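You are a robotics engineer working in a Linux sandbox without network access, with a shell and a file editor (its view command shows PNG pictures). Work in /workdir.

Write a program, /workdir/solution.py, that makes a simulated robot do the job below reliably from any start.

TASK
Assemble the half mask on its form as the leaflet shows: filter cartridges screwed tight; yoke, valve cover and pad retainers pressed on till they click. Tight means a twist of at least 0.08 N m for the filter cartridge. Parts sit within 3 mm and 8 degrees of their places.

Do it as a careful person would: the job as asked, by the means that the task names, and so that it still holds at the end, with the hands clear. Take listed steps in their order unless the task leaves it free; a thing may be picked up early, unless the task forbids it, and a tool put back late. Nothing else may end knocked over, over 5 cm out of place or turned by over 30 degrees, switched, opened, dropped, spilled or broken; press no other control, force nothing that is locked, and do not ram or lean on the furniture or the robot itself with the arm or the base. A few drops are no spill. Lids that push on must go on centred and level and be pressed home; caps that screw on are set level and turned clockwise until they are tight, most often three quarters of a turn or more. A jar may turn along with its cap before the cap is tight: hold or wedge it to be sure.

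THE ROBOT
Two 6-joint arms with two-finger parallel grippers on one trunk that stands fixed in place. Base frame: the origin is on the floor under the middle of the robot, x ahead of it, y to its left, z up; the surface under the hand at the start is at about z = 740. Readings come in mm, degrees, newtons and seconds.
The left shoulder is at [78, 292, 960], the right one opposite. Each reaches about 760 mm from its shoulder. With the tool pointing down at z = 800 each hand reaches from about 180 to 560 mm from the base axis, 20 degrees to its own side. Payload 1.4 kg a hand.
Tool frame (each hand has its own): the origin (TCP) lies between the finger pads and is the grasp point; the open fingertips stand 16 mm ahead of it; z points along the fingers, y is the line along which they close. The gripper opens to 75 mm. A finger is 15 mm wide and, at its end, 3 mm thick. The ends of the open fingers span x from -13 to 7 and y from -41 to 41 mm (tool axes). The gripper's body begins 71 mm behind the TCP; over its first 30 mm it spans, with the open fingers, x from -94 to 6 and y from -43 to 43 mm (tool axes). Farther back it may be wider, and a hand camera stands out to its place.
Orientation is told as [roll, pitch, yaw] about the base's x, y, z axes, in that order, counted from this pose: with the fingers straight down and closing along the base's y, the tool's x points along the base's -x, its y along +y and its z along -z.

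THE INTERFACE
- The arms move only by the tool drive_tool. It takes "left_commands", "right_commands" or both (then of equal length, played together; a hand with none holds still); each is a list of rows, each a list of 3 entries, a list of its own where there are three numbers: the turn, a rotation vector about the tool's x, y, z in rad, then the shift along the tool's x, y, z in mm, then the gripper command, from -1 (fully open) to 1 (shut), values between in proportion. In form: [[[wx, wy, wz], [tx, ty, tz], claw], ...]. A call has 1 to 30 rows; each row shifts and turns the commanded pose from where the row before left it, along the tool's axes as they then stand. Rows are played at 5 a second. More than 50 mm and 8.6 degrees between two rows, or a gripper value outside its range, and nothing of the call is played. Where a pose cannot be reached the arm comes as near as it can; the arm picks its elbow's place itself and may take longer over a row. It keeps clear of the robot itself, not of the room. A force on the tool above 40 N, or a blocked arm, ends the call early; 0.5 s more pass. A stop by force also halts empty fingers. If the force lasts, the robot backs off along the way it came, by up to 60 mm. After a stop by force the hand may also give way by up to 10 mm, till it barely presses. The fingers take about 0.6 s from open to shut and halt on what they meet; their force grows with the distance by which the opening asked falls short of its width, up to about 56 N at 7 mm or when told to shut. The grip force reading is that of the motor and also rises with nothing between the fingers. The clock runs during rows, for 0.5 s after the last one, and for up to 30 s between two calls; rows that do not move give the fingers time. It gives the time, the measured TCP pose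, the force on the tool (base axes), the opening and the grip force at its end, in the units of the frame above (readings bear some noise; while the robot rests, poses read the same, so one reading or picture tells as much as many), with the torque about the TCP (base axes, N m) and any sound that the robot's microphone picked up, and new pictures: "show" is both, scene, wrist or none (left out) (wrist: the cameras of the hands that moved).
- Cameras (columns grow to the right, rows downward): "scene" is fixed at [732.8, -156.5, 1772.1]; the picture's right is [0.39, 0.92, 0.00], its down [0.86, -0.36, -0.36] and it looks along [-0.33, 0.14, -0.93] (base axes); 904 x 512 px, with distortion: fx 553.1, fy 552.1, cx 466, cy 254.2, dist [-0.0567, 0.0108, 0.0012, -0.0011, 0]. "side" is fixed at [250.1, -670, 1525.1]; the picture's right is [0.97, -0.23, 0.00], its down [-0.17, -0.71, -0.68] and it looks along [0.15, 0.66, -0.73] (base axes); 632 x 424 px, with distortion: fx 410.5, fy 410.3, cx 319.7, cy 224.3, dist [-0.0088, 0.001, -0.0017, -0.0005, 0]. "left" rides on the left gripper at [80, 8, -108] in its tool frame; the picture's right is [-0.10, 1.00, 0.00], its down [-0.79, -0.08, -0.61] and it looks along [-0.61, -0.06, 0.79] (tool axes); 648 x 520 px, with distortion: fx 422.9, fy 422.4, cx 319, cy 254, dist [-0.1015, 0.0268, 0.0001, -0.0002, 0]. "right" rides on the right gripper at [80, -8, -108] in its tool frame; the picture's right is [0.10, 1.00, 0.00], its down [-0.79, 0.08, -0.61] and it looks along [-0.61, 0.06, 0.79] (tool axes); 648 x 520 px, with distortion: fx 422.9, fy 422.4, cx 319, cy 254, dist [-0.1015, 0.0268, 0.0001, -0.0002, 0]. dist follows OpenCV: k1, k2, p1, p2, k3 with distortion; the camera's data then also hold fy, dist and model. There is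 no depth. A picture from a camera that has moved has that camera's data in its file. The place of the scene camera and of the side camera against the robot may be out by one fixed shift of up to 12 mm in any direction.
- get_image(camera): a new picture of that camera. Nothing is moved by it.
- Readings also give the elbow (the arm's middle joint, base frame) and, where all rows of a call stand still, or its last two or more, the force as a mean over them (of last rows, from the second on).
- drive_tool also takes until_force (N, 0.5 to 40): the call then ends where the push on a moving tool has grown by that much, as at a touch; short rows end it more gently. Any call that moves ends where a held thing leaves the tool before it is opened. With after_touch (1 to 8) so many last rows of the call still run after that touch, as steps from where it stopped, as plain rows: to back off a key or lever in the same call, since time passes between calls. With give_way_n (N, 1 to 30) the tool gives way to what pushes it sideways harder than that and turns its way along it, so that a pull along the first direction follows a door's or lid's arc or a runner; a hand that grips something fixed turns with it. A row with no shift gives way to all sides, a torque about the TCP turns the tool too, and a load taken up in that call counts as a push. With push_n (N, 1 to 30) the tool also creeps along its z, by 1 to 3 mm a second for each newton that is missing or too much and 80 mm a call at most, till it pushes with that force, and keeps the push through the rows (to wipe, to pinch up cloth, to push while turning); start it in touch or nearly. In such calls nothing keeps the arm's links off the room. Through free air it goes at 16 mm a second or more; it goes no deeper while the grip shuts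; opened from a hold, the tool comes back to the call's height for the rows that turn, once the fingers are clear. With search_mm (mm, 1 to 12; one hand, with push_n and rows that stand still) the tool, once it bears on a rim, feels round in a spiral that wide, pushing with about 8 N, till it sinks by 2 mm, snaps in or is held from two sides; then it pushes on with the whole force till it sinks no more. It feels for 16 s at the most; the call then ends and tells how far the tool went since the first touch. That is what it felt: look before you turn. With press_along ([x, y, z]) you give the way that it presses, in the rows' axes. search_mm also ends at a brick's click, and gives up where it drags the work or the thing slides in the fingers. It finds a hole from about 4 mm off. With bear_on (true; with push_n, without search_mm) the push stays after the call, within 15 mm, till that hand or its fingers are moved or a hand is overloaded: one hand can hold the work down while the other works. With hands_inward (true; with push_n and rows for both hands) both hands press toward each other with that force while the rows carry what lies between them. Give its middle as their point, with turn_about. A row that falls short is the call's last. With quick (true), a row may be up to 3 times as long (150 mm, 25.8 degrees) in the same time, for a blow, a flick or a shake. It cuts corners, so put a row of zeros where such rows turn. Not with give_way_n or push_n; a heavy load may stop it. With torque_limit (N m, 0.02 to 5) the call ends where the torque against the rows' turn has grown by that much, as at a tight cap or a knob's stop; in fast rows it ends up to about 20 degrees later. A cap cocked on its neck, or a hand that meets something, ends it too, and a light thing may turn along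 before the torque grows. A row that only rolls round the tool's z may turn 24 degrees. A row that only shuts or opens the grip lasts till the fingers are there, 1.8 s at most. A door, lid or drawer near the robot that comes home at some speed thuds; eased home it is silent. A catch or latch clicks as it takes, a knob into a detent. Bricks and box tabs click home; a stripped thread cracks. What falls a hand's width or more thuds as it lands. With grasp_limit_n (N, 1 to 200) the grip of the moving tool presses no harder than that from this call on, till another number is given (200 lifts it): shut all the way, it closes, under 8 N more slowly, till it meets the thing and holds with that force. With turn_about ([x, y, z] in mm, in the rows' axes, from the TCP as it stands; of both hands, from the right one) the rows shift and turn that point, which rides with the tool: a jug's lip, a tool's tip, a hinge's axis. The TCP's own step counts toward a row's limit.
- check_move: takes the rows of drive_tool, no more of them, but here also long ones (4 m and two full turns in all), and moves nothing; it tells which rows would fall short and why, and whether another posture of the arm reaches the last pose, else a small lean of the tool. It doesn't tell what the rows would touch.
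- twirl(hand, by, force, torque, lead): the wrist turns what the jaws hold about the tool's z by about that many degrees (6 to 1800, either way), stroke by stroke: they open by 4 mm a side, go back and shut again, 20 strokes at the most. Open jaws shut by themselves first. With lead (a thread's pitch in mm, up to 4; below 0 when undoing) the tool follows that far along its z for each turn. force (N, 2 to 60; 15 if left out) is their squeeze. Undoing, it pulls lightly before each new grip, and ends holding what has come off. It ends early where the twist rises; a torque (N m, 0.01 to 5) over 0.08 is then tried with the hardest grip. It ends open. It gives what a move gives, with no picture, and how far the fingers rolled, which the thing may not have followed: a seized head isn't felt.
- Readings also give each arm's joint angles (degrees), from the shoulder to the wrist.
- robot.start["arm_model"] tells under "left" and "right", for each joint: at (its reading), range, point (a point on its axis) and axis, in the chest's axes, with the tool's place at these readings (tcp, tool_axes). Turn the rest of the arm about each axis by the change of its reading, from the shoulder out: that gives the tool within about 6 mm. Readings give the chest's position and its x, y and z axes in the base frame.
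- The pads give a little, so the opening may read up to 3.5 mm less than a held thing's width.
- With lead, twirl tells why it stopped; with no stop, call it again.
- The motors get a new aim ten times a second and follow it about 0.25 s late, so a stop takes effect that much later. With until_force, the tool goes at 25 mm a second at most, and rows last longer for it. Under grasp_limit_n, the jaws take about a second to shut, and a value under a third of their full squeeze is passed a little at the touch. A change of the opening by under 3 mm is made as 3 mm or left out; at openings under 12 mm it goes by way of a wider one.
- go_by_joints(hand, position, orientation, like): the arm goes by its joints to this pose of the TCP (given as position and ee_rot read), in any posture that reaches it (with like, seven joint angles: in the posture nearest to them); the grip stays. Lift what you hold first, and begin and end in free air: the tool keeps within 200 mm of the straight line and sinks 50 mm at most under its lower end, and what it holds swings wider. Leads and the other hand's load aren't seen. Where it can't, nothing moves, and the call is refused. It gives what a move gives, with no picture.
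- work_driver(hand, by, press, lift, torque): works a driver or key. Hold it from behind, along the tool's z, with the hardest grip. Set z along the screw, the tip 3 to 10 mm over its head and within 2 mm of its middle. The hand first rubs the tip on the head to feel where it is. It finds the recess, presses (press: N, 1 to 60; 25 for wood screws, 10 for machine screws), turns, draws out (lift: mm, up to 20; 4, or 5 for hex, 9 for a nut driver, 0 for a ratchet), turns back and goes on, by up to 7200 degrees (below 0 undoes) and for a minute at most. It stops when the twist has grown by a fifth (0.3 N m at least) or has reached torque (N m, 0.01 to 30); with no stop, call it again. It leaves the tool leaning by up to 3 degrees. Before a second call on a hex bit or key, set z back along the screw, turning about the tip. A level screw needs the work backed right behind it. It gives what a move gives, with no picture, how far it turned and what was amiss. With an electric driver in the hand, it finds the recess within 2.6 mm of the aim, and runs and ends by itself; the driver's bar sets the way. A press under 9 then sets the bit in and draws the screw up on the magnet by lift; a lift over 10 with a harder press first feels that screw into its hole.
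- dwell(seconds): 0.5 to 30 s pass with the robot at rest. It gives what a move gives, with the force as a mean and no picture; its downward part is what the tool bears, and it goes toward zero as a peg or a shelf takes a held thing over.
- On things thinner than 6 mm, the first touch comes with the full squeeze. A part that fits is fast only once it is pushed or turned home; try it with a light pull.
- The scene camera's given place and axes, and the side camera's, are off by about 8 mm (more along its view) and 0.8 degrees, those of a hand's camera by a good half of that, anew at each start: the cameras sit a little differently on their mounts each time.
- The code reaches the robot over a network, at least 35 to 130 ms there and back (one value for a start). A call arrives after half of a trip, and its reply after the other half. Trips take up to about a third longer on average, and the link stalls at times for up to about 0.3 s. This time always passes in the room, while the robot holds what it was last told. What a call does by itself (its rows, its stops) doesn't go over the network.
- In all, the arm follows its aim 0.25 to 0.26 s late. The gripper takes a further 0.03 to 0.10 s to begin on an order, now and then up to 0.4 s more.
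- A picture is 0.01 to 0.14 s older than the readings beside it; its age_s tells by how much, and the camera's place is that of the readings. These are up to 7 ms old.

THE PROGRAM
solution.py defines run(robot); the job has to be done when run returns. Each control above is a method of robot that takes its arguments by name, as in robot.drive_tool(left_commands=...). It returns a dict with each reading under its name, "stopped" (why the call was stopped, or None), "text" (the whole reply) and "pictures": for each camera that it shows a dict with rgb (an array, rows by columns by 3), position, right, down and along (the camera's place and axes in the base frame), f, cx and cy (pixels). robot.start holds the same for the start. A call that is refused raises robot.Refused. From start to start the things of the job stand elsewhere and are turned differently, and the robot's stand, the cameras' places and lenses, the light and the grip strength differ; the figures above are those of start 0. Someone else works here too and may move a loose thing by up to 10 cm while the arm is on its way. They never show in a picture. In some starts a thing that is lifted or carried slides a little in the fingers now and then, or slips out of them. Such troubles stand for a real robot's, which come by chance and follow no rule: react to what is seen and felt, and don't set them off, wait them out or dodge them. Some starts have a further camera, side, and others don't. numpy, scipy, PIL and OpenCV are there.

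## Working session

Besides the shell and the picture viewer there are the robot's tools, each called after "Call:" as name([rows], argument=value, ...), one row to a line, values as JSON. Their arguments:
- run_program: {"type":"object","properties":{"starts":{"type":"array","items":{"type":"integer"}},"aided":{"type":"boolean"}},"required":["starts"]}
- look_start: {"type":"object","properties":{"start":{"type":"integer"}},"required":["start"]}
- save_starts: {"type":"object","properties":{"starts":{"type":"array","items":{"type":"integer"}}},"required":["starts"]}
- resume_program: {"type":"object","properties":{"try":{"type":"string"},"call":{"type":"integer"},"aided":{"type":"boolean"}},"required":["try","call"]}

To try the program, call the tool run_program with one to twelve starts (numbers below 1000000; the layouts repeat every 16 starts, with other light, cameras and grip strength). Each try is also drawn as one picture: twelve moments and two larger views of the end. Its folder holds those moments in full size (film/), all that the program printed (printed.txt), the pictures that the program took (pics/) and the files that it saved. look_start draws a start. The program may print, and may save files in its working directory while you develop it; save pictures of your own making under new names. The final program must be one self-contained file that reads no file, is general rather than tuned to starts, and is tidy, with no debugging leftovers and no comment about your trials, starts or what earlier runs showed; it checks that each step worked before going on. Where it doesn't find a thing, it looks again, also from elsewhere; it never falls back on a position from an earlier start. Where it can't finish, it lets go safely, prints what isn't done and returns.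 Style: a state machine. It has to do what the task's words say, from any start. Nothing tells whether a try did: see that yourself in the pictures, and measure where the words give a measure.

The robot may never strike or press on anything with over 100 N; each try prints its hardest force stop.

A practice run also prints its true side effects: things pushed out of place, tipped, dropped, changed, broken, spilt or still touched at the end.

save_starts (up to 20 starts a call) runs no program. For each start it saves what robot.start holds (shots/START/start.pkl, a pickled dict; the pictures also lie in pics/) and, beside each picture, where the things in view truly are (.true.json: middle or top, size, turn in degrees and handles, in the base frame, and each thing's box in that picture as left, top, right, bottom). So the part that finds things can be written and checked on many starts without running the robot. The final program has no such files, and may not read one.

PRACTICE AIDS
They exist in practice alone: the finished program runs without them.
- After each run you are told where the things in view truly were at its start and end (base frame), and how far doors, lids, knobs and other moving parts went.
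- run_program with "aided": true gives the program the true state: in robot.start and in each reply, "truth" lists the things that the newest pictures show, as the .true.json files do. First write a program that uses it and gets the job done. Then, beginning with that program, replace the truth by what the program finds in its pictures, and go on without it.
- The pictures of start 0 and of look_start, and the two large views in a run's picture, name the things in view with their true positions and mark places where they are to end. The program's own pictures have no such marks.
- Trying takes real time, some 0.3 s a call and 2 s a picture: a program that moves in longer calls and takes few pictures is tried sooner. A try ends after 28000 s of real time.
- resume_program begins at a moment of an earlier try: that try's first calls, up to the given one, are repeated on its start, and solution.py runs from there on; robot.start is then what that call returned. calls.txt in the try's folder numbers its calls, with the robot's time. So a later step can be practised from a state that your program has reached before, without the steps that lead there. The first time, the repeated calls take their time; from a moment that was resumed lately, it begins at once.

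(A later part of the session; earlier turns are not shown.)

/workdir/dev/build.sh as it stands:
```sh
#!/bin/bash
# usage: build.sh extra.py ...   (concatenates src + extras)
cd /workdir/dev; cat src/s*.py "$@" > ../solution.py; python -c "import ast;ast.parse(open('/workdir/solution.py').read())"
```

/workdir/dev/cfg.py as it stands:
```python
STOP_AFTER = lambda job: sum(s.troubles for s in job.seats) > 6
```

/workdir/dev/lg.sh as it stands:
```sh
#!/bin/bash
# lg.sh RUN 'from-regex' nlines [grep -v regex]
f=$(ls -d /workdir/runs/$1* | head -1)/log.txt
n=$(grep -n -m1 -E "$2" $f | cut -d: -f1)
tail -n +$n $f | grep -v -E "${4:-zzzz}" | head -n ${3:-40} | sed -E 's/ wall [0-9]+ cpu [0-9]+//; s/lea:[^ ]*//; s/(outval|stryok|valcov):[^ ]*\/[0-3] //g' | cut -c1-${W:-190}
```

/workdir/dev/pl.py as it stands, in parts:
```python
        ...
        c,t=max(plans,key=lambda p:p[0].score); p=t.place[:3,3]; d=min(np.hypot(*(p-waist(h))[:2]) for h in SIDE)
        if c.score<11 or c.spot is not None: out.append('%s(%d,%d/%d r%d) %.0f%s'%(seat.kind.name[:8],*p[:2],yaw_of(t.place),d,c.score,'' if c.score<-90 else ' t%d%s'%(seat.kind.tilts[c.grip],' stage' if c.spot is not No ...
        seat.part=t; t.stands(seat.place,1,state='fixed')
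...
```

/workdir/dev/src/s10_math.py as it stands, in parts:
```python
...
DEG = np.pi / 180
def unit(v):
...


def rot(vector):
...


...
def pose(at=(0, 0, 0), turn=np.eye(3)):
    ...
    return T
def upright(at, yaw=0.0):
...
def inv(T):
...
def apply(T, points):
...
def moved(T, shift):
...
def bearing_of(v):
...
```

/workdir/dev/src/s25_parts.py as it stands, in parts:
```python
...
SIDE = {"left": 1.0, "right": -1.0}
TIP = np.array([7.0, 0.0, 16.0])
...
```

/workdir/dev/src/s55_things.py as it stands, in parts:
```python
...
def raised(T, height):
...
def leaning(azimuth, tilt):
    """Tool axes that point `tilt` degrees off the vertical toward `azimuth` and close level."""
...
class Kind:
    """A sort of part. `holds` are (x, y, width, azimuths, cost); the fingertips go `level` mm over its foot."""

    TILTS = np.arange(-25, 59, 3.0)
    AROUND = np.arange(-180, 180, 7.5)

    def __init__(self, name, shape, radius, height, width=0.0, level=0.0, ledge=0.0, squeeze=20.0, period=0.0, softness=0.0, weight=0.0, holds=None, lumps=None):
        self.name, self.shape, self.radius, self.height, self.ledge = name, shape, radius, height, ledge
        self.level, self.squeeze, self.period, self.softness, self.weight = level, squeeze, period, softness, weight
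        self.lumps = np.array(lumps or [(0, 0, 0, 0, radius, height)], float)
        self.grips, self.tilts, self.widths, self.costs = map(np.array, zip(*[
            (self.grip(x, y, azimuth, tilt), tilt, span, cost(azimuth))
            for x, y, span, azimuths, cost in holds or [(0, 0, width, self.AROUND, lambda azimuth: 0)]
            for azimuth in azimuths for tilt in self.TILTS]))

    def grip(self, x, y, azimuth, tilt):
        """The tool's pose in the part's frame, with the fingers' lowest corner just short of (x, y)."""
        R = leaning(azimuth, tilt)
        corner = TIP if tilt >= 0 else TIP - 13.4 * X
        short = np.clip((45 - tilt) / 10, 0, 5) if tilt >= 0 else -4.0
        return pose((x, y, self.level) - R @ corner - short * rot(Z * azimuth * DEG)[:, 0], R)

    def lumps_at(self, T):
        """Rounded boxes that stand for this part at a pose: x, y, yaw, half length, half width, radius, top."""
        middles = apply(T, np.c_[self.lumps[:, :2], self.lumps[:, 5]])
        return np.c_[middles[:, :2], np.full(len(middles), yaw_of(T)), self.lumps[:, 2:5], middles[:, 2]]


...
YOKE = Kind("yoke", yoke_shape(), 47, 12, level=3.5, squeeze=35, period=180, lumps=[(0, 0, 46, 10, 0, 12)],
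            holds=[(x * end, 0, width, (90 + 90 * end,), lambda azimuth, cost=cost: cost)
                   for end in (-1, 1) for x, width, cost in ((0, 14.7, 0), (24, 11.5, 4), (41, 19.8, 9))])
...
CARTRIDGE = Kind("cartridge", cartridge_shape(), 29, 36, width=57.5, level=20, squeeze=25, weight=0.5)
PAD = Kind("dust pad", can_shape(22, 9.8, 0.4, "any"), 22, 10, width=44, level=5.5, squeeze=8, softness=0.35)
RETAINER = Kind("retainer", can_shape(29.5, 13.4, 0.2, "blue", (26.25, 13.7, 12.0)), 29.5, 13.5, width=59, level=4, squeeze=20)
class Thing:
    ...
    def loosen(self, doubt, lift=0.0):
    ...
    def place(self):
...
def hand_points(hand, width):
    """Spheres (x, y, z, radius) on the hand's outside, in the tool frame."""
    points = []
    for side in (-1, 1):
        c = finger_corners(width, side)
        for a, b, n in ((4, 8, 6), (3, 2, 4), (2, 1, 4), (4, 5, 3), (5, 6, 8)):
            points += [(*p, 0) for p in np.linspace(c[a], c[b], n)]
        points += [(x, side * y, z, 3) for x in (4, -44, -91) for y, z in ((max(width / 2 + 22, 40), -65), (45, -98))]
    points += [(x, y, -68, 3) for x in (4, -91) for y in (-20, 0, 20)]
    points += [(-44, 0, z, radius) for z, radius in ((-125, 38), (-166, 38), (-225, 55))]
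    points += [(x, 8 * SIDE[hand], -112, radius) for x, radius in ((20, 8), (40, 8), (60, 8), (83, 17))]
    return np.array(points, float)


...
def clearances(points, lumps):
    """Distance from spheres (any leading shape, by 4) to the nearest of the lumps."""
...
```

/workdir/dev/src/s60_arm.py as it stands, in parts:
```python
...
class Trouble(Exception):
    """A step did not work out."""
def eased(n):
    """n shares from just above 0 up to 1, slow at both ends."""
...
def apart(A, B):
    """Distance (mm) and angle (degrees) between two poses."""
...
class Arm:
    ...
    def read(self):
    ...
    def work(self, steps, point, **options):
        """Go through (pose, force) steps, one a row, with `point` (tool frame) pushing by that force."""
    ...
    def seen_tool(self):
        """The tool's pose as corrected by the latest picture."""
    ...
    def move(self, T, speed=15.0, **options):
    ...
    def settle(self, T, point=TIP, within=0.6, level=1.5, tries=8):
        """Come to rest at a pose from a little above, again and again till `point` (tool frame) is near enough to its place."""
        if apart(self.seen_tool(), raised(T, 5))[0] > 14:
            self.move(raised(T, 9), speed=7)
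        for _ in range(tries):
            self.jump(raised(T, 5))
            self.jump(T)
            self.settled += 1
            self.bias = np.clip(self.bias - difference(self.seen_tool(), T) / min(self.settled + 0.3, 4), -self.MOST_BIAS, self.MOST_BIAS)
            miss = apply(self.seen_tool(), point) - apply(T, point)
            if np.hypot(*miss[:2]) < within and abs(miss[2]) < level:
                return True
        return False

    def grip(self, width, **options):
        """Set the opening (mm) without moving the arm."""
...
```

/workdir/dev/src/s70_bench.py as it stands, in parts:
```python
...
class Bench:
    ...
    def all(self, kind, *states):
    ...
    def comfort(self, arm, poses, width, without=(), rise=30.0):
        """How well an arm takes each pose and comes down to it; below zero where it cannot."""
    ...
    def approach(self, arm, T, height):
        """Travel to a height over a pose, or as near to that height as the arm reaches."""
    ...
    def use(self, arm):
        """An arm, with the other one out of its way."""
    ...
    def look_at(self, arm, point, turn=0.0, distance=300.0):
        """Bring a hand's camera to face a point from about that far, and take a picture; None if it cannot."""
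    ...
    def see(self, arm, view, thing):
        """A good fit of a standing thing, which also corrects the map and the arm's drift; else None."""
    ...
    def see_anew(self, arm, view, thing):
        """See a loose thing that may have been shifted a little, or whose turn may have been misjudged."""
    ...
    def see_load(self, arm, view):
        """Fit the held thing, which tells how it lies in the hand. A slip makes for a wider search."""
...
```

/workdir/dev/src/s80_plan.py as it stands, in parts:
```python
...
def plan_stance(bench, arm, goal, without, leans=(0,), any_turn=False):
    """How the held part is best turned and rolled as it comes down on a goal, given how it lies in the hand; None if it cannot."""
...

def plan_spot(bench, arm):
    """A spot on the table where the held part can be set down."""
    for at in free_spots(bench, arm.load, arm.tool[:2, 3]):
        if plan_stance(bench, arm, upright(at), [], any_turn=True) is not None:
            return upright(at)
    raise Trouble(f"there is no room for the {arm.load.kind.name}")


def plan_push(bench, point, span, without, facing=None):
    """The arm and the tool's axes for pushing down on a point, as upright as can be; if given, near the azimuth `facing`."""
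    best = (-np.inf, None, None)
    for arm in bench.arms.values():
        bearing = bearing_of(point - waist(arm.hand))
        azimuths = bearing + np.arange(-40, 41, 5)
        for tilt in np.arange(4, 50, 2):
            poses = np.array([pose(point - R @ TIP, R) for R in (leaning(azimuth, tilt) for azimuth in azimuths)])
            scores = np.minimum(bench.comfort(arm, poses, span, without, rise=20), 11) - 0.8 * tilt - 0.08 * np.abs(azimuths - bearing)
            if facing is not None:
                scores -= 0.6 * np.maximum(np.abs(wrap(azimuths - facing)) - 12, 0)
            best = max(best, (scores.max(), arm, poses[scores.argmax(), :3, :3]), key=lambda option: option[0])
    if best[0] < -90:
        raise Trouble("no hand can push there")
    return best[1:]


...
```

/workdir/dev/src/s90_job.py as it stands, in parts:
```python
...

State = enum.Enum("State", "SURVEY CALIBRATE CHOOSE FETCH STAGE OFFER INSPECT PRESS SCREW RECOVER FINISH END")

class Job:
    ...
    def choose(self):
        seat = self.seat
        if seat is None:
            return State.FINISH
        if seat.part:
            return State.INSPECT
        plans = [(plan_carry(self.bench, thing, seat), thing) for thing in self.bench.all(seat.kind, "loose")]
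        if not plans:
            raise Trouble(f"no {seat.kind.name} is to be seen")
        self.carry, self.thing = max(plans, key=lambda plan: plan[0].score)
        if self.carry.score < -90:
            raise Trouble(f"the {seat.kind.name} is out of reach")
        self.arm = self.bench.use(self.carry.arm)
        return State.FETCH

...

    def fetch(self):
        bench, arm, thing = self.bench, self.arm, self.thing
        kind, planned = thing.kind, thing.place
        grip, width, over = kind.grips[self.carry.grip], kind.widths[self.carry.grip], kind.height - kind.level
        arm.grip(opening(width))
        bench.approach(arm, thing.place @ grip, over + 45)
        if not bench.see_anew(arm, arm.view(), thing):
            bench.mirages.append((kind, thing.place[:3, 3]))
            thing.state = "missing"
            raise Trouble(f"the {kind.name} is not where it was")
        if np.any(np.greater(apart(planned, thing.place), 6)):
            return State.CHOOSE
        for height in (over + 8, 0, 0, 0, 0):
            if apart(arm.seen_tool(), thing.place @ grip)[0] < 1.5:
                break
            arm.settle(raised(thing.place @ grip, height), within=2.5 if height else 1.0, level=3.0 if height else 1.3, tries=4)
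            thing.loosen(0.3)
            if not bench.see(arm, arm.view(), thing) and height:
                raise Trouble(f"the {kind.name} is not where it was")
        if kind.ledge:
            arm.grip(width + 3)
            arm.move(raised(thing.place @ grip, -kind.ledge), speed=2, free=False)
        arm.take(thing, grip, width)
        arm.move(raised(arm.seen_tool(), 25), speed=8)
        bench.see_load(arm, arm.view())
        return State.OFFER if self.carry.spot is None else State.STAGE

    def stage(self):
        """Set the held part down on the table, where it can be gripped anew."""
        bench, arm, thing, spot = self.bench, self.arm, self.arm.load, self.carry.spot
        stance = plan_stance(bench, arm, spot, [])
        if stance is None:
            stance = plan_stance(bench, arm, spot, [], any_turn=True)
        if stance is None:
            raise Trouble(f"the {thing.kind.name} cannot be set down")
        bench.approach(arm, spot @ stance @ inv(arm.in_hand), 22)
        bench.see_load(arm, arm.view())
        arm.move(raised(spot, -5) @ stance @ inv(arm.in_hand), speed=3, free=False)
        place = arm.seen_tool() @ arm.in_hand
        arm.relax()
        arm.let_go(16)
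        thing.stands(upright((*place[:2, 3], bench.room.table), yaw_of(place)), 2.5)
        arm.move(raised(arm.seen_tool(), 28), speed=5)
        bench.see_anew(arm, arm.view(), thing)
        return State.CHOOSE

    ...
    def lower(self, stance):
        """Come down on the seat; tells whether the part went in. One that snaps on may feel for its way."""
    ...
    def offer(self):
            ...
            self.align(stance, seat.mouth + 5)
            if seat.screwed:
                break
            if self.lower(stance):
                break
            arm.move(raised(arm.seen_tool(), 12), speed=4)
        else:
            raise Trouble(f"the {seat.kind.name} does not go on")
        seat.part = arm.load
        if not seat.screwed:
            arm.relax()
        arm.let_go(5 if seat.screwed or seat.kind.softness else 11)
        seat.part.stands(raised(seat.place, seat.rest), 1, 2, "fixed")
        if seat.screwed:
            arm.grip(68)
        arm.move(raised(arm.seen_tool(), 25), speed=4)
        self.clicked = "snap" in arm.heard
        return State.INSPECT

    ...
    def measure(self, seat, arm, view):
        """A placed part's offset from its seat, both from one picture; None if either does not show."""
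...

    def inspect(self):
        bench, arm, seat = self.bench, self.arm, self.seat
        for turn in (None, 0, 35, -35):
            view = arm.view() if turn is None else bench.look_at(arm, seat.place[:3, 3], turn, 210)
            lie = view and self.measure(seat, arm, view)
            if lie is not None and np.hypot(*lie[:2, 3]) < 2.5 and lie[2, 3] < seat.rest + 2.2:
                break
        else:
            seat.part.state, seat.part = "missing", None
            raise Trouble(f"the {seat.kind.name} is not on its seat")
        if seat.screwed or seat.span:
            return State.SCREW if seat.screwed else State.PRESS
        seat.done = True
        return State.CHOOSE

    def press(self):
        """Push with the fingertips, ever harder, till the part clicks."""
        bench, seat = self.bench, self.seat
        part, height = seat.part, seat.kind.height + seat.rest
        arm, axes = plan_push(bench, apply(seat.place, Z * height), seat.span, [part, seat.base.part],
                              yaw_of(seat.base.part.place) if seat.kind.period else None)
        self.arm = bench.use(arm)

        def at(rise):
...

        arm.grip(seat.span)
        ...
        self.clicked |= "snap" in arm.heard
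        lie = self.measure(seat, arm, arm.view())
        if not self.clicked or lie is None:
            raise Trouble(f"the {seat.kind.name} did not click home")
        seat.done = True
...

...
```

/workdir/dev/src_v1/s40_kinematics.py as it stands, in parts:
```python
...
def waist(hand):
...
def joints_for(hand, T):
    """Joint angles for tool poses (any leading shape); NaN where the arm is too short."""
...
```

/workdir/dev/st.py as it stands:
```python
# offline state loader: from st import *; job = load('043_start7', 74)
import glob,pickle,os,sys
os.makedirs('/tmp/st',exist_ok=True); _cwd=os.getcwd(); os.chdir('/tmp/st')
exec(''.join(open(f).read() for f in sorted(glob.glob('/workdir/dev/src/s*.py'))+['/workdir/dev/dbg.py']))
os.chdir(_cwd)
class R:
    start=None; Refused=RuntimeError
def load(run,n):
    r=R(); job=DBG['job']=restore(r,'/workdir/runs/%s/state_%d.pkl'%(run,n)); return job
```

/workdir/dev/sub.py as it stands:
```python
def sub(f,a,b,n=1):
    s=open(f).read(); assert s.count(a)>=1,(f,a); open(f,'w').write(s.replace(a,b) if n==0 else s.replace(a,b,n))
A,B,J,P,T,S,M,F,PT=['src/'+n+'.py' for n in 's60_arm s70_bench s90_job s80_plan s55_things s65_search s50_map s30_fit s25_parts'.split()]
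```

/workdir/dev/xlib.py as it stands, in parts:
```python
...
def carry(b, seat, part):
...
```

```bash
cd /workdir/dev; python - <<'E'
from sub import *
# reaching grips
sub(T,'''    TILTS = np.arange(-25, 59, 3.0)''','''    TILTS = np.arange(-25, 63, 3.0)''')
sub(T,'''(self.grip(x, y, azimuth, tilt), tilt, span, cost(azimuth))''','''(self.grip(x, y, azimuth, tilt, span), tilt, span, cost(azimuth) + 0.4 * max(tilt - 45, 0))''')
sub(T,'''    def grip(self, x, y, azimuth, tilt):
        """The tool's pose in the part's frame, with the fingers' lowest corner just short of (x, y)."""
        R = leaning(azimuth, tilt)
        corner = TIP if tilt >= 0 else TIP - 13.4 * X
        short = np.clip((45 - tilt) / 10, 0, 5) if tilt >= 0 else -4.0
        return pose((x, y, self.level) - R @ corner - short * rot(Z * azimuth * DEG)[:, 0], R)
''','''    def grip(self, x, y, azimuth, tilt, width=0.0):
        """The tool's pose in the part's frame, with the fingers' lowest corner just short of (x, y).
        The flattest grips, which serve to reach far, take the part higher up and nearer to the robot."""
        R, stretch = leaning(azimuth, tilt), np.clip((tilt - 45) / 8, 0, 1)
        corner = TIP if tilt >= 0 else TIP - 13.4 * X
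        short = np.clip((45 - tilt) / 10, 0, 5) + 0.14 * width * stretch if tilt >= 0 else -4.0
        level = self.level + stretch * max(0.72 * self.height - 2.5 - self.level, 0)
        return pose((x, y, level) - R @ corner - short * rot(Z * azimuth * DEG)[:, 0], R)
''')
sub(T,"((20, 8), (40, 8), (60, 8), (83, 17))]","((20, 8), (40, 8), (60, 8), (82, 15))]")
sub(T,"(x, 8 * SIDE[hand], -112, radius)","(x, 8 * SIDE[hand], -110, radius)")
sub(T,"width=44, level=5.5,","width=44, level=6.3,")
# settle: first across, then down
sub(A,"""        if apart(self.seen_tool(), raised(T, 5))[0] > 14:
            self.move(raised(T, 9), speed=7)
""","""        miss = self.seen_tool()[:3, 3] - T[:3, 3]
        if miss[2] > 10 and np.hypot(*miss[:2]) > 2.5:
            self.move(raised(T, miss[2]), speed=3)
        if miss[2] > 18:
            self.move(raised(T, 9), speed=7)
""")
# drag
sub(P,'''def plan_push(''','''def plan_drag(bench, thing):
    """The arm, the tool's pose with the shut fingers on a thing's top, and a shift that slides it to a handier place."""
    kind, middle, best = thing.kind, thing.place[:3, 3], (-np.inf, None)
    lumps, shares = bench.lumps([thing]), np.linspace(0, 1, 8)[:, None]
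    for arm in bench.arms.values():
        out = unit((middle - waist(arm.hand)) * (1, 1, 0))
        offsets = [thing.place[:3, 0] * end * (kind.radius - 6) for end in (-1, 1)] if kind is YOKE else [0 * out, -out * (kind.radius - kind.height)]
        axes = [(leaning(bearing_of(out) + turn, tilt) @ rot(Z * roll * DEG), 0.1 * abs(turn) + 0.15 * tilt + 0.1 * abs(roll))
                for turn in (-20, 0, 20) for tilt in range(5, 66, 3) for roll in (-60, -30, 0, 30, 60)]
        poses, costs = map(np.array, zip(*[(pose(middle + offset + Z * kind.height - R @ TIP, R), cost + 3 * k)
                                           for k, offset in enumerate(sorted(offsets, key=lambda v: -(v @ out) * (-1) ** (kind is YOKE))) for R, cost in axes]))
        scores = bench.comfort(arm, poses, 0, [thing], rise=20) - costs
        for angle, length in itertools.product(np.arange(0, 360, 20) * DEG, (50, 75, 100)):
            shift = length * rot(Z * angle)[:, 0]
            gaps = clearances(np.c_[(middle + shares * shift)[:, :2], np.full(8, -1e3), np.full(8, kind.radius)], lumps)
            handy = 0.3 * min(gaps[-1], 40) - 0.15 * abs(np.hypot(*(middle + shift - waist(arm.hand))[:2]) - 400)
            T = poses[scores.argmax()]
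            if scores.max() > -90 and gaps.min() > min(gaps[0] - 2, 5) and scores.max() + handy > best[0] \\
                    and bench.comfort(arm, np.array([moved(T, step) for step in shares * shift]), 0, [thing], rise=20).min() > 0:
                best = (scores.max() + handy, arm, T, shift)
    if best[1] is None:
        raise Trouble(f"the {kind.name} is out of reach")
    return best[1:]


def plan_push(''')
sub(J,'"SURVEY CALIBRATE CHOOSE FETCH','"SURVEY CALIBRATE CHOOSE DRAG FETCH')
sub(J,'''        if self.carry.score < -90:
            raise Trouble(f"the {seat.kind.name} is out of reach")
''','''        if self.carry.score < -90:
            return State.DRAG
''')
sub(J,'''    def fetch(self):
        bench, arm, thing = self.bench, self.arm, self.thing
''','''    def find_again(self):
        """See the chosen part from nearby; tells whether it still lies as it was planned for."""
        thing, planned = self.thing, self.thing.place
        if not self.bench.see_anew(self.arm, self.arm.view(), thing):
            self.bench.mirages.append((thing.kind, thing.place[:3, 3]))
            thing.state = "missing"
            raise Trouble(f"the {thing.kind.name} is not where it was")
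        return np.all(np.less(apart(planned, thing.place), 6))

    def drag(self):
        """Slide a part that no grip reaches over the table, with the fingertips on its top."""
        bench, thing = self.bench, self.thing
        arm, T, shift = plan_drag(bench, thing)
        self.arm, touch = bench.use(arm), inv(thing.place) @ T
        arm.grip(75)
        bench.approach(arm, T, 40)
        if not self.find_again():
            return State.CHOOSE
        T = thing.place @ touch
        arm.grip(0, grasp_limit_n=10)
        arm.settle(raised(T, 5), TIP, 1.5, 2.5, tries=3)
        arm.move(raised(T, -1), speed=3, free=False)
        arm.work([(T, -Z * force) for force in (1, 2, 3)] + [(moved(T, shift * share), -3 * Z) for share in eased(20)]
                 + [(moved(T, shift), -Z * force) for force in (2, 1, 0)], TIP)
        arm.move(raised(moved(T, shift), 25), speed=6)
        thing.state = "missing"
        self.seat.troubles += 1
        return State.SURVEY if self.seat.troubles < self.PATIENCE else State.FINISH

    def fetch(self):
        bench, arm, thing = self.bench, self.arm, self.thing
''')
sub(J,"        kind, planned = thing.kind, thing.place\n","        kind = thing.kind\n")
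sub(J,'''        if not bench.see_anew(arm, arm.view(), thing):
            bench.mirages.append((kind, thing.place[:3, 3]))
            thing.state = "missing"
            raise Trouble(f"the {kind.name} is not where it was")
        if np.any(np.greater(apart(planned, thing.place), 6)):
            return State.CHOOSE
''','''        if not self.find_again():
            return State.CHOOSE
''')
# stage with a small drop as the last resort
sub(J,'''        stance = plan_stance(bench, arm, spot, [])
        if stance is None:
            stance = plan_stance(bench, arm, spot, [], any_turn=True)
        if stance is None:
            raise Trouble(f"the {thing.kind.name} cannot be set down")
        bench.approach(arm, spot @ stance @ inv(arm.in_hand), 22)
        bench.see_load(arm, arm.view())
        arm.move(raised(spot, -5) @ stance @ inv(arm.in_hand), speed=3, free=False)
''','''        rest = plan_rest(bench, arm, spot)
        if rest is None:
            raise Trouble(f"the {thing.kind.name} cannot be set down")
        bench.approach(arm, rest @ inv(arm.in_hand), 22)
        bench.see_load(arm, arm.view())
        arm.move(raised(rest, -4) @ inv(arm.in_hand), speed=3, free=False)
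''')
sub(P,'''def plan_spot(bench, arm):''','''def plan_rest(bench, arm, spot):
    """The pose in which the held part is let go at a spot: on the table, or just over it if the hand cannot come lower."""
    for height, any_turn in itertools.product((0, 3, 6, 10), (False, True)):
        stance = plan_stance(bench, arm, raised(spot, height), [], any_turn=any_turn)
        if stance is not None:
            return raised(spot, height) @ stance
    return None


def plan_spot(bench, arm):''')
sub(P,"if plan_stance(bench, arm, upright(at), [], any_turn=True) is not None:","if plan_rest(bench, arm, upright(at)) is not None:")
# pad: fingertips over the rim before opening
sub(J,'''        seat.part = arm.load
        if not seat.screwed:
''','''        for _ in range(3 * (seat.kind is PAD)):
            sunk = seat.mouth + 0.5 - apply(inv(seat.place) @ arm.seen_tool(), TIP)[2]
            if sunk > 0:
                arm.move(raised(arm.seen_tool(), sunk + 0.6), speed=1.5, free=False)
        seat.part = arm.load
        if not seat.screwed:
''')
# examine
sub(J,'''    def inspect(self):
        bench, arm, seat = self.bench, self.arm, self.seat
        for turn in (None, 0, 35, -35):
            view = arm.view() if turn is None else bench.look_at(arm, seat.place[:3, 3], turn, 210)
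            lie = view and self.measure(seat, arm, view)
            if lie is not None and np.hypot(*lie[:2, 3]) < 2.5 and lie[2, 3] < seat.rest + 2.2:
                break
        else:
''','''    def seated(self, height):
        """Whether the part is seen on its seat, at most that high over it; if it is not, the hand looks from elsewhere too."""
        arm, seat = self.arm, self.seat
        for turn in (None, 0, 35, -35):
            view = arm.view() if turn is None else self.bench.look_at(arm, seat.place[:3, 3], turn, 210)
            lie = view and self.measure(seat, arm, view)
            if lie is not None and np.hypot(*lie[:2, 3]) < 2.5 and lie[2, 3] < height:
                return True
        return False

    def inspect(self):
        seat = self.seat
        if not self.seated(seat.rest + 2.2):
''')
sub(J,'''        lie = self.measure(seat, arm, arm.view())
        if not self.clicked or lie is None:
''','''        if not self.clicked or not self.seated(2.2):
''')
sub(J,"seat.span, [part, seat.base.part],","seat.span, [seat.base.part] + [s.part for s in self.seats if s.base is seat.base],")
sub(J,'''            lie = self.measure(seat, arm, arm.view())
            if lie is None or turned_by > 1300:
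''','''            part.loosen(0.5, 1)
            if not bench.see(arm, arm.view(), part) or turned_by > 1300:
''')
sub(J,'''        lie = self.measure(seat, arm, arm.view())
        if lie is None or lie[2, 3] > 2:
''','''        if not self.seated(2.0):
''')
sub('pl.py',"        if c.score<11 or","""        if c.score<-90:
            try: a,T_,sh=plan_drag(b,t); out.append('DRAG %s q%s %s'%(a.hand,joints_for(a.hand,T_).round(),sh.round()))
            except Trouble as e: out.append(str(e))
        if c.score<11 or""")
E
(python pl.py 1 3 4 7 > /tmp/pl1.txt 2>&1 &  python pl.py 8 11 14 15 > /tmp/pl2.txt 2>&1; wait); cat /tmp/pl1.txt /tmp/pl2.txt | cut -c1-400
```

```text
1 form 540,-109 | DRAG left q[ 3. 61. 62. 28. 88. -4.] [-100.    0.    0.] | yoke(624,222/-95 r569) -99 | inlet va(643,-25/0 r644) 12 t44 stage | 6s
3 form 558,-120 | yoke(683,183/-162 r633) 9 t44 stage | inlet va(638,265/0 r579) 22 t32 stage | retainer(729,-427/0 r680) 18 t50 stage | 4s
4 form 543,-17 | DRAG left q[ -6.  74.  51.   2.  89. -31.] [-70.  26.   0.] | yoke(757,355/-67 r699) -99 | DRAG right q[  2.  76.  49.  -1.  92. -29.] [-100.    0.    0.] | retainer(774,-307/0 r714) -99 | 5s
   (guessed) ['leaflet']
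7 form 555,-124 | facepiec(614,17/-90 r622) 21 t50 stage | yoke(710,213/143 r655) 9 t50 stage | 5s
8 form 540,3 | facepiec(717,336/155 r657) 18 t44 stage | yoke(228,97/-140 r263) 6 t-10 stage | retainer(716,-327/0 r656) 17 t47 stage | 6s
   (guessed) ['leaflet']
11 form 555,-231 | facepiec(697,179/-157 r648) 15 t50 stage | inlet va(630,49/0 r622) 22 t41 stage | 5s
14 form 572,103 | outlet v(695,475/0 r658) 22 t47 stage | cartridg(474,-226/0 r420) 20 t20 stage | cartridg(741,-185/0 r690) 18 t53 stage | 4s
15 form 549,-22 | yoke(370,209/169 r323) 9 t29 | inlet va(733,323/0 r673) 21 t50 stage | valve co(678,16/0 r680) 12 t53 stage | cartridg(744,-292/0 r684) 17 t53 stage | 4s
```

```bash
cd /workdir/dev; python - <<'E'
from sub import *
s=open(P).read(); a=s.index("def plan_drag"); b=s.index("def plan_push(")
s=s[:a]+'''def plan_drag(bench, thing):
    """The arm, the tool's pose with the shut fingers on a thing's top, and a shift that slides it to a handier place.
    The yoke is drawn by its nearer end, which also swings it round."""
    kind, middle, best = thing.kind, thing.place[:3, 3], (-90, None)
    lumps, shares = bench.lumps([thing]), np.linspace(0, 1, 8)[:, None]
    leans = np.array(list(itertools.product((-20, 0, 20), range(5, 66, 3), range(-60, 61, 30))))
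    for arm in bench.arms.values():
        out, lengthwise = unit((middle - waist(arm.hand)) * (1, 1, 0)), thing.place[:3, 0]
        point = middle + Z * kind.height - (41 * np.copysign(1, lengthwise @ out) * lengthwise if kind is YOKE else 0)
        axes = [leaning(bearing_of(out) + turn, tilt) @ rot(Z * roll * DEG) for turn, tilt, roll in leans]
        poses = np.array([pose(point - R @ TIP, R) for R in axes])
        scores = bench.comfort(arm, poses, 0, [thing], rise=20) - np.abs(leans) @ (0.1, 0.15, 0.1)
        T = poses[scores.argmax()]
        for angle, length in itertools.product(np.arange(0, 360, 20) * DEG, (50, 75, 100)):
            steps = shares * length * rot(Z * angle)[:, 0]
            gaps = clearances(np.c_[(middle + steps)[:, :2], np.full(8, -1e3), np.full(8, kind.radius)], lumps)
            score = scores.max() + 0.3 * min(gaps[-1], 40) - 0.15 * abs(np.hypot(*(middle + steps[-1] - waist(arm.hand))[:2]) - 400)
            if score > best[0] and gaps.min() > min(gaps[0] - 2, 5) and \\
                    bench.comfort(arm, np.array([moved(T, step) for step in steps]), 0, [thing], rise=20).min() > 0:
                best = (score, arm, T, steps[-1])
    if best[1] is None:
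        raise Trouble(f"the {kind.name} is out of reach")
    return best[1:]


'''+s[b:]
open(P,'w').write(s)
E
python pl.py 4 | cut -c1-300; ./build.sh dbg.py cfg.py
```

```text
4 form 543,-17 | DRAG left q[ -6.  74.  51.   2.  89. -31.] [-70.  26.   0.] | yoke(757,355/-67 r699) -99 | DRAG right q[  2.  80.  43.  -2.  92. -29.] [-100.    0.    0.] | retainer(774,-307/0 r714) -99 | 3s
```

Call:
run_program(starts=[1,4,15,3,14,8], aided=true)

```text
start 1: the program ran to its end; ended at 364 s after 134 calls; force stops 0; side effects: none; picture: runs/047_start1/film.png
truly, at the start (base frame, mm): mask facepiece middle [506.0, 289.0, 773.0], turned -43.0 degrees; inlet valve middle [543.0, 38.0, 748.0], turned -155.0 degrees; inlet valve middle [643.0, -25.0, 748.0], turned -124.0 degrees; outlet valve middle [573.0, 127.0, 748.0], turned -45.0 degrees; dust pad middle [560.0, -311.0, 745.0], turned -152.0 degrees; dust pad middle [270.0, -260.0, 745.0], turned -14.0 degrees; valve cover middle [272.0, 78.0, 752.0], turned -111.0 degrees; strap yoke middle [624.0, 222.0, 746.0], turned -95.0 degrees; filter cartridge middle [457.0, -241.0, 758.0], turned -162.0 degrees; pad retainer middle [462.0, -346.0, 747.0], turned 83.0 degrees; filter cartridge middle [359.0, -166.0, 758.0], turned -68.0 degrees; pad retainer middle [465.0, -464.0, 747.0], turned -10.0 degrees
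truly, at the end (base frame, mm): mask facepiece middle [554.0, -120.0, 783.0], turned -90.0 degrees; inlet valve middle [543.0, 38.0, 748.0], turned -155.0 degrees; inlet valve middle [643.0, -25.0, 748.0], turned -124.0 degrees; outlet valve middle [573.0, 127.0, 748.0], turned -45.0 degrees; dust pad middle [560.0, -311.0, 745.0], turned -152.0 degrees; dust pad middle [270.0, -260.0, 745.0], turned -14.0 degrees; valve cover middle [272.0, 78.0, 752.0], turned -111.0 degrees; strap yoke middle [225.0, 381.0, 746.0], turned -95.0 degrees; filter cartridge middle [457.0, -241.0, 758.0], turned -162.0 degrees; pad retainer middle [462.0, -346.0, 747.0], turned 83.0 degrees; filter cartridge middle [359.0, -166.0, 758.0], turned -68.0 degrees; pad retainer middle [465.0, -464.0, 747.0], turned -10.0 degrees
FETCH: the yoke is not where it was
FETCH: the yoke is not where it was
FETCH: the arm was stopped: stopped in row 24 (left hand): the arm was blocked; the commanded pose is now the measured one
FETCH: the arm was stopped: stopped in row 29 (left hand): the arm was blocked; the commanded pose is now the measured one
FETCH: the arm was stopped: stopped in row 30 (left hand): the arm was blocked; the commanded pose is now the measured one

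start 4: the program ran to its end; ended at 435 s after 179 calls; force stops 0; side effects: none; picture: runs/047_start4/film.png
truly, at the start (base frame, mm): mask facepiece middle [514.0, 200.0, 773.0], turned 164.0 degrees; inlet valve middle [670.0, 222.0, 748.0], turned -19.0 degrees; inlet valve middle [364.0, 174.0, 748.0], turned -176.0 degrees; outlet valve middle [526.0, 342.0, 748.0], turned 57.0 degrees; dust pad middle [352.0, 17.0, 745.0], turned -83.0 degrees; dust pad middle [501.0, -179.0, 745.0], turned 177.0 degrees; valve cover middle [579.0, 382.0, 752.0], turned 178.0 degrees; strap yoke middle [757.0, 355.0, 746.0], turned -67.0 degrees; filter cartridge middle [432.0, 52.0, 758.0], turned -171.0 degrees; pad retainer middle [492.0, -420.0, 747.0], turned 139.0 degrees; filter cartridge middle [407.0, -175.0, 758.0], turned -44.0 degrees; pad retainer middle [774.0, -307.0, 747.0], turned 93.0 degrees
truly, at the end (base frame, mm): mask facepiece middle [554.0, -20.0, 783.0], turned -90.0 degrees; inlet valve middle [670.0, 222.0, 748.0], turned -19.0 degrees; inlet valve middle [364.0, 174.0, 748.0], turned -176.0 degrees; outlet valve middle [526.0, 342.0, 748.0], turned 57.0 degrees; dust pad middle [352.0, 17.0, 745.0], turned -83.0 degrees; dust pad middle [501.0, -179.0, 745.0], turned 177.0 degrees; valve cover middle [579.0, 382.0, 752.0], turned 178.0 degrees; strap yoke middle [752.0, 342.0, 746.0], turned -82.0 degrees; filter cartridge middle [432.0, 52.0, 758.0], turned -171.0 degrees; pad retainer middle [492.0, -420.0, 747.0], turned 139.0 degrees; filter cartridge middle [407.0, -175.0, 758.0], turned -44.0 degrees; pad retainer middle [774.0, -307.0, 747.0], turned 93.0 degrees; leaflet middle [835.0, 68.0, 873.0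], turned -88.0 degrees; yellow wedge middle [493.0, -609.0, 753.0], turned 180.0 degrees

start 15: the program ran to its end; ended at 1076 s after 675 calls; force stops 0; side effects: hm filter l is still touched; picture: runs/047_start15/film.png
truly, at the start (base frame, mm): mask facepiece middle [318.0, -46.0, 773.0], turned 35.0 degrees; inlet valve middle [733.0, 323.0, 748.0], turned -65.0 degrees; inlet valve middle [470.0, 241.0, 748.0], turned 160.0 degrees; outlet valve middle [496.0, 116.0, 748.0], turned -102.0 degrees; dust pad middle [503.0, -476.0, 745.0], turned -107.0 degrees; dust pad middle [619.0, -178.0, 745.0], turned -67.0 degrees; valve cover middle [678.0, 16.0, 752.0], turned 29.0 degrees; strap yoke middle [370.0, 209.0, 746.0], turned 169.0 degrees; filter cartridge middle [744.0, -292.0, 758.0], turned -34.0 degrees; pad retainer middle [479.0, -184.0, 747.0], turned -32.0 degrees; filter cartridge middle [379.0, -254.0, 758.0], turned -136.0 degrees; pad retainer middle [415.0, -356.0, 747.0], turned -65.0 degrees; yellow wedge middle [493.0, -609.0, 753.0], turned 180.0 degrees; red wedge middle [475.0, -722.0, 753.0], turned -3.0 degrees; red wedge middle [590.0, -609.0, 753.0], turned 0.0 degrees
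truly, at the end (base frame, mm): mask facepiece middle [434.0, 197.0, 798.0], turned -4.0 degrees; dust pad middle [503.0, -476.0, 745.0], turned -107.0 degrees; dust pad middle [619.0, -178.0, 745.0], turned -67.0 degrees; valve cover middle [387.0, 218.0, 817.0], turned 29.0 degrees; strap yoke middle [462.0, 234.0, 787.0], turned 175.0 degrees; filter cartridge middle [555.0, 15.0, 857.0], turned -3.0 degrees; pad retainer middle [479.0, -184.0, 747.0], turned -32.0 degrees; filter cartridge middle [405.0, 244.0, 767.0], turned -75.0 degrees; pad retainer middle [415.0, -356.0, 747.0], turned -65.0 degrees; leaflet middle [812.0, -1.0, 873.0], turned -91.0 degrees
FETCH: something is in the hand's way
OFFER: the cartridge or its seat is not to be seen
FETCH: the cartridge is not where it was
FETCH: the cartridge is not where it was
FETCH: the cartridge is not where it was
OFFER: the cartridge or its seat is not to be seen
OFFER: the cartridge or its seat is not to be seen

start 3: the program ran to its end; ended at 1429 s after 946 calls; force stops 0; side effects: none; picture: runs/047_start3/film.png
truly, at the start (base frame, mm): mask facepiece middle [572.0, 56.0, 773.0], turned -156.0 degrees; inlet valve middle [638.0, 265.0, 748.0], turned 142.0 degrees; inlet valve middle [495.0, -227.0, 748.0], turned 132.0 degrees; outlet valve middle [521.0, 258.0, 748.0], turned 155.0 degrees; dust pad middle [389.0, -171.0, 745.0], turned -22.0 degrees; dust pad middle [330.0, -295.0, 745.0], turned -136.0 degrees; valve cover middle [322.0, 153.0, 752.0], turned 65.0 degrees; strap yoke middle [683.0, 183.0, 746.0], turned -162.0 degrees; filter cartridge middle [571.0, -432.0, 758.0], turned -112.0 degrees; pad retainer middle [513.0, -299.0, 747.0], turned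 121.0 degrees; filter cartridge middle [368.0, -75.0, 758.0], turned -174.0 degrees; pad retainer middle [729.0, -427.0, 747.0], turned -69.0 degrees; yellow wedge middle [493.0, -709.0, 753.0], turned 180.0 degrees
truly, at the end (base frame, mm): mask facepiece middle [554.0, -120.0, 783.0], turned -91.0 degrees; inlet valve middle [555.0, -161.0, 820.0], turned 74.0 degrees; inlet valve middle [557.0, -81.0, 820.0], turned -128.0 degrees; outlet valve middle [514.0, -119.0, 820.0], turned 116.0 degrees; dust pad middle [556.0, -80.0, 844.0], turned -15.0 degrees; dust pad middle [554.0, -161.0, 844.0], turned -112.0 degrees; valve cover middle [514.0, -119.0, 821.0], turned 31.0 degrees; strap yoke middle [595.0, -121.0, 808.0], turned 88.0 degrees; filter cartridge middle [555.0, -160.0, 826.0], turned 88.0 degrees; pad retainer middle [557.0, -80.0, 845.0], turned 141.0 degrees; filter cartridge middle [557.0, -80.0, 826.0], turned -8.0 degrees; pad retainer middle [555.0, -160.0, 845.0], turned -49.0 degrees

start 14: the program ran to its end; ended at 1192 s after 758 calls; force stops 0; side effects: none; picture: runs/047_start14/film.png
truly, at the start (base frame, mm): mask facepiece middle [381.0, 169.0, 773.0], turned -22.0 degrees; inlet valve middle [516.0, 225.0, 748.0], turned -171.0 degrees; inlet valve middle [560.0, -41.0, 748.0], turned -68.0 degrees; outlet valve middle [695.0, 475.0, 748.0], turned 32.0 degrees; dust pad middle [495.0, -74.0, 745.0], turned 173.0 degrees; dust pad middle [244.0, -157.0, 745.0], turned -17.0 degrees; valve cover middle [544.0, 394.0, 752.0], turned 111.0 degrees; strap yoke middle [533.0, 314.0, 746.0], turned -23.0 degrees; filter cartridge middle [474.0, -226.0, 758.0], turned -111.0 degrees; pad retainer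 middle [335.0, -117.0, 747.0], turned 58.0 degrees; filter cartridge middle [741.0, -185.0, 758.0], turned -122.0 degrees; pad retainer middle [336.0, -309.0, 747.0], turned -28.0 degrees; yellow wedge middle [493.0, -509.0, 753.0], turned 180.0 degrees; red wedge middle [475.0, -622.0, 753.0], turned -3.0 degrees; red wedge middle [590.0, -509.0, 753.0], turned 0.0 degrees; purple wedge middle [608.0, -623.0, 753.0], turned 177.0 degrees
truly, at the end (base frame, mm): mask facepiece middle [554.0, 80.0, 783.0], turned -92.0 degrees; inlet valve middle [558.0, 119.0, 820.0], turned 174.0 degrees; inlet valve middle [555.0, 40.0, 820.0], turned -81.0 degrees; outlet valve middle [515.0, 80.0, 820.0], turned -15.0 degrees; dust pad middle [558.0, 120.0, 844.0], turned -164.0 degrees; dust pad middle [555.0, 41.0, 844.0], turned 30.0 degrees; valve cover middle [514.0, 81.0, 821.0], turned 75.0 degrees; strap yoke middle [595.0, 79.0, 808.0], turned -92.0 degrees; filter cartridge middle [555.0, 40.0, 826.0], turned 68.0 degrees; pad retainer middle [557.0, 120.0, 845.0], turned 107.0 degrees; filter cartridge middle [557.0, 120.0, 826.0], turned 139.0 degrees; pad retainer middle [555.0, 40.0, 845.0], turned 42.0 degrees; yellow wedge middle [493.0, -509.0, 753.0], turned 180.0 degrees; red wedge middle [475.0, -622.0, 753.0], turned -3.0 degrees; red wedge middle [590.0, -509.0, 753.0], turned 0.0 degrees

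start 8: the program ran to its end; ended at 1320 s after 851 calls; force stops 0; side effects: none; picture: runs/047_start8/film.png
truly, at the start (base frame, mm): mask facepiece middle [717.0, 336.0, 773.0], turned 65.0 degrees; inlet valve middle [597.0, 337.0, 748.0], turned 170.0 degrees; inlet valve middle [557.0, -199.0, 748.0], turned -86.0 degrees; outlet valve middle [520.0, 314.0, 748.0], turned 155.0 degrees; dust pad middle [486.0, -162.0, 745.0], turned -86.0 degrees; dust pad middle [337.0, -211.0, 745.0], turned 47.0 degrees; valve cover middle [532.0, 428.0, 752.0], turned -58.0 degrees; strap yoke middle [228.0, 97.0, 746.0], turned -140.0 degrees; filter cartridge middle [392.0, -98.0, 758.0], turned -154.0 degrees; pad retainer middle [418.0, -362.0, 747.0], turned 50.0 degrees; filter cartridge middle [375.0, -3.0, 758.0], turned -35.0 degrees; pad retainer middle [716.0, -327.0, 747.0], turned -121.0 degrees
truly, at the end (base frame, mm): mask facepiece middle [554.0, -20.0, 783.0], turned -91.0 degrees; inlet valve middle [558.0, 19.0, 820.0], turned 137.0 degrees; inlet valve middle [555.0, -60.0, 820.0], turned -75.0 degrees; outlet valve middle [514.0, -19.0, 820.0], turned 120.0 degrees; dust pad middle [555.0, -60.0, 844.0], turned -76.0 degrees; dust pad middle [558.0, 21.0, 844.0], turned 83.0 degrees; valve cover middle [514.0, -19.0, 821.0], turned -109.0 degrees; strap yoke middle [595.0, -21.0, 808.0], turned -92.0 degrees; filter cartridge middle [557.0, 20.0, 826.0], turned 20.0 degrees; pad retainer middle [557.0, 20.0, 845.0], turned 80.0 degrees; filter cartridge middle [555.0, -60.0, 826.0], turned 103.0 degrees; pad retainer middle [555.0, -60.0, 845.0], turned -86.0 degrees; yellow wedge middle [493.0, -609.0, 753.0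], turned 180.0 degrees
FETCH: the inlet valve is not where it was
```

```bash
cd /workdir/dev; ./lg.sh 047_start1/ 'DRAG' 62 'reply|things|grip \[' | sed -E 's/\| .*(stryok:[^ ]*).*/\1/; s/\| .*//' | cut -c1-150; echo; ./lg.sh 047_start4 'DRAG' 24 'reply|things' | sed -E 's/\| .*//' | cut -c1-150
```

```text
== c79 t135 DRAG yoke left 
      grip [75] moved [ 0.4 -0.1  1.6]
    v017 see yoke OK s 0.83 n 324 sur 1.8 at [755.8 347.3 739.2] 112.1 drift [0.6 0.6 2.1]
      settle True 1 [0.5 0.6 0.6]
      work 26 [-0. -0. -0.] F [1.3, 0.7, -1.2] T [-0.04, 0.0, 0.02] az -25 None
== c90 t168 SURVEY yoke left 
== c95 t183 CHOOSE yoke left 
== c95 t183 DRAG yoke left 
    v018 see yoke OK s 0.80 n 324 sur 1.2 at [754.9 347.3 739.2] 101.4 drift [0.5 0.3 1.6]
      grip [0] moved [-0.5 -0.3 -1. ]
      settle True 1 [-0.8 -0.1  0.1]
      work 26 [-0. -0. -0.] F [0.7, -1.5, -1.4] T [-0.03, 0.03, 0.01] az -26 None
== c107 t220 SURVEY yoke left 
== c109 t226 CHOOSE yoke left 
== c109 t226 DRAG yoke left 
    v019 see yoke OK s 0.80 n 324 sur 1.1 at [755.8 346.3 739.2] 99.9 drift [0.4 0.5 1.4]
      settle True 2 [-0.1 -0.8 -0.4]
      work 26 [-0. -0. -0.] F [1.4, 0.0, -1.5] T [0.0, 0.05, 0.01] az -28 None
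== c122 t263 SURVEY yoke left 
== c124 t269 CHOOSE yoke left 
== c124 t269 DRAG yoke left 
    v020 see yoke OK s 0.82 n 324 sur 1.2 at [757.4 344.2 739.2] 99.5 drift [0.5 0.5 1.7]
      settle True 1 [0.4 0.1 2. ]
      work 26 [-0. -0. -0.] F [1.8, 0.0, -2.4] T [-0.05, 0.0, 0.0] az -26 Nonegrep: /workdir/runs/047_start1/calls.txt/log.txt: Not a directory
tail: invalid number of lines: ‘+’
```

```bash
cd /workdir/dev; f=/workdir/runs/047_start15/log.txt; n=$(grep -n -m1 '!! FETCH' $f | cut -d: -f1); sed -n "$((n-8)),$((n+2))p" $f | sed -E 's/ wall [0-9]+ cpu [0-9]+//; s/\| .*//' | cut -c1-170;  n=$(grep -n -m1 '!! OFFER' $f | cut -d: -f1); sed -n "$((n-36)),$((n+2))p" $f | sed -E 's/ wall [0-9]+ cpu [0-9]+//; s/(inlval|outval|valcov|stryok|lea):[^ ]* ?//g' | cut -c1-170
```

```text
    v061 see inlet valve OK s 0.79 n 48 sur 0.3 at [551.2 -76.6 813. ] 0.0 drift [0.2 0.  0.3]
   measure inlet valve [-0.21  0.84  0.48]
== c274 t429 CHOOSE valve cover right 
  plan valve cover [680.    -2.12] 8.6 left tilt 56.0 w 38 spot [380. -30.]
== c275 t437 FETCH valve cover left 
    v062 see valve cover OK s 0.87 n 131 sur 0.9 at [678.3  -3.1 739.6] 0.0 drift [0.5 0.5 0.5]
      settle True 1 [-0.5  0.3 -0.8]
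    v063 see valve cover OK s 0.85 n 137 sur 1.0 at [677.7  -3.8 739.7] 0.0 drift [1.  0.8 0.9]
!! FETCH: something is in the hand's way
== c287 t457 RECOVER valve cover left 
      grip [72.4] moved [3.6 3.4 0.4]
  plan cartridge [ 369.56 -267.56] 23.9 right tilt 32.0 w 57.5 spot None
== c411 t632 FETCH cartridge right | masfac:554,-21,783/-91/0 
      grip [75.] moved [ 0.1  0.3 -2.7]
    v086 see cartridge OK s 0.87 n 298 sur 1.2 at [ 366.5 -266.3  740.2] 0.0 drift [ 0.2 -0.  -0.1]
      settle True 1 [-0.3  0.   0.2]
    v087 see cartridge OK s 0.85 n 351 sur 1.1 at [ 366.5 -266.   740.2] 0.0 drift [ 0.3 -0.1  0.3]
      settle True 2 [-0.4  0.   0.2]
    v088 see cartridge OK s 0.85 n 362 sur 1.3 at [ 366.5 -266.   740.2] 0.0 drift [ 0.6 -0.4  0.4]
    v089 load cartridge OK s 0.83 n 334 sur 1.1 moved [-0.8 -0.2 -0.1] [ 0.2  0.1 -0.1] w 56.8
== c429 t660 OFFER cartridge right | masfac:554,-21,783/-91/0 filcar:378,-255,783/-136/0
    v090 see facepiece OK s 0.65 n 204 sur 0.7 at [550.6 -36.8 751. ] -2.9 drift [ 0.2 -0.2  0. ]
    v090 load cartridge OK s 0.83 n 333 sur 1.1 moved [ 0.  0. -0.] [-0.1 -0.   0. ] w 56.8
   sight [-0.71 -1.08 24.72] [-0.1  0.2 25.3]
      settle True 2 [ 0.4 -0.   0.4]
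    v091 see facepiece OK s 0.61 n 203 sur 0.5 at [550.6 -36.8 751. ] -2.9 drift [ 0.6 -0.1  0.6]
    v091 load cartridge OK s 0.84 n 333 sur 1.1 moved [-0.  0.  0.] [ 0. -0. -0.] w 56.8
   sight [ 0.51 -0.16 15.09] [ 0.1 -0.  25.1]
      settle False 8 [-1.1 -2.4 -4.5]
    v092 see facepiece OK s 0.53 n 224 sur 2.7 at [550.6 -36.8 751. ] -2.9 drift [ 0.6  1.7 -2.7]
    v092 load cartridge OK s 0.83 n 322 sur 2.2 moved [-0.6  0.1  0.4] [-0.1 -1.6  0.1] w 56.8
   sight [-1.03 -0.46  6.78] [ 0.2 -0.1 24.8]
      settle True 6 [-0.3  0.1  0.5]
    v093 see facepiece FAIL s 0.31 n 201 sur 1.7 at [550.6 -36.8 751. ] -2.9 drift [ 0.7  1.8 -2.8]
    v093 load cartridge OK s 0.82 n 330 sur 2.1 moved [ 0. -0. -0.] [-0.  -0.1  0. ] w 56.8
    v094 see facepiece FAIL s 0.30 n 217 sur 1.8 at [550.6 -36.8 751. ] -2.9 drift [ 0.7  1.8 -2.8]
    v094 load cartridge OK s 0.82 n 330 sur 2.2 moved [-0.  0.  0.] [-0. -0.  0.] w 56.8
    v095 see facepiece OK s 0.54 n 239 sur 5.0 at [548.1 -39.1 753.1] -2.0 drift [-2.2 -0.8 -7.3]
    v095 load cartridge OK s 0.83 n 322 sur 2.2 moved [-0.  0.  0.] [-0.  0.  0.] w 56.8
   sight [-0.66 -0.4   6.68] [-0.2  0.6 24.3]
      settle True 3 [0.1 0.3 0. ]
    v096 see facepiece FAIL s 0.35 n 187 sur 2.5 at [548.1 -39.1 753.1] -2.0 drift [-2.1 -0.7 -7.3]
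    v096 load cartridge OK s 0.83 n 330 sur 2.2 moved [ 0.  -0.  -0.1] [ 0.1 -0.  -0. ] w 56.8
    v097 see facepiece FAIL s 0.31 n 167 sur 2.6 at [548.1 -39.1 753.1] -2.0 drift [-2.1 -0.7 -7.3]
    v097 load cartridge OK s 0.82 n 330 sur 2.2 moved [-0. -0.  0.] [ 0. -0. -0.] w 56.8
    v098 see facepiece FAIL s 0.30 n 172 sur 2.3 at [548.1 -39.1 753.1] -2.0 drift [-2.1 -0.7 -7.3]
    v098 load cartridge OK s 0.82 n 330 sur 2.3 moved [-0.   0.   0.1] [-0. -0.  0.] w 56.8
!! OFFER: the cartridge or its seat is not to be seen
== c478 t704 RECOVER cartridge right | masfac:555,-20,799/-90/1 filcar:556,19,848/-113/1 
== c479 t710 STAGE cartridge right | masfac:555,-20,799/-90/1 filcar:556,19,848/-113/1 
```

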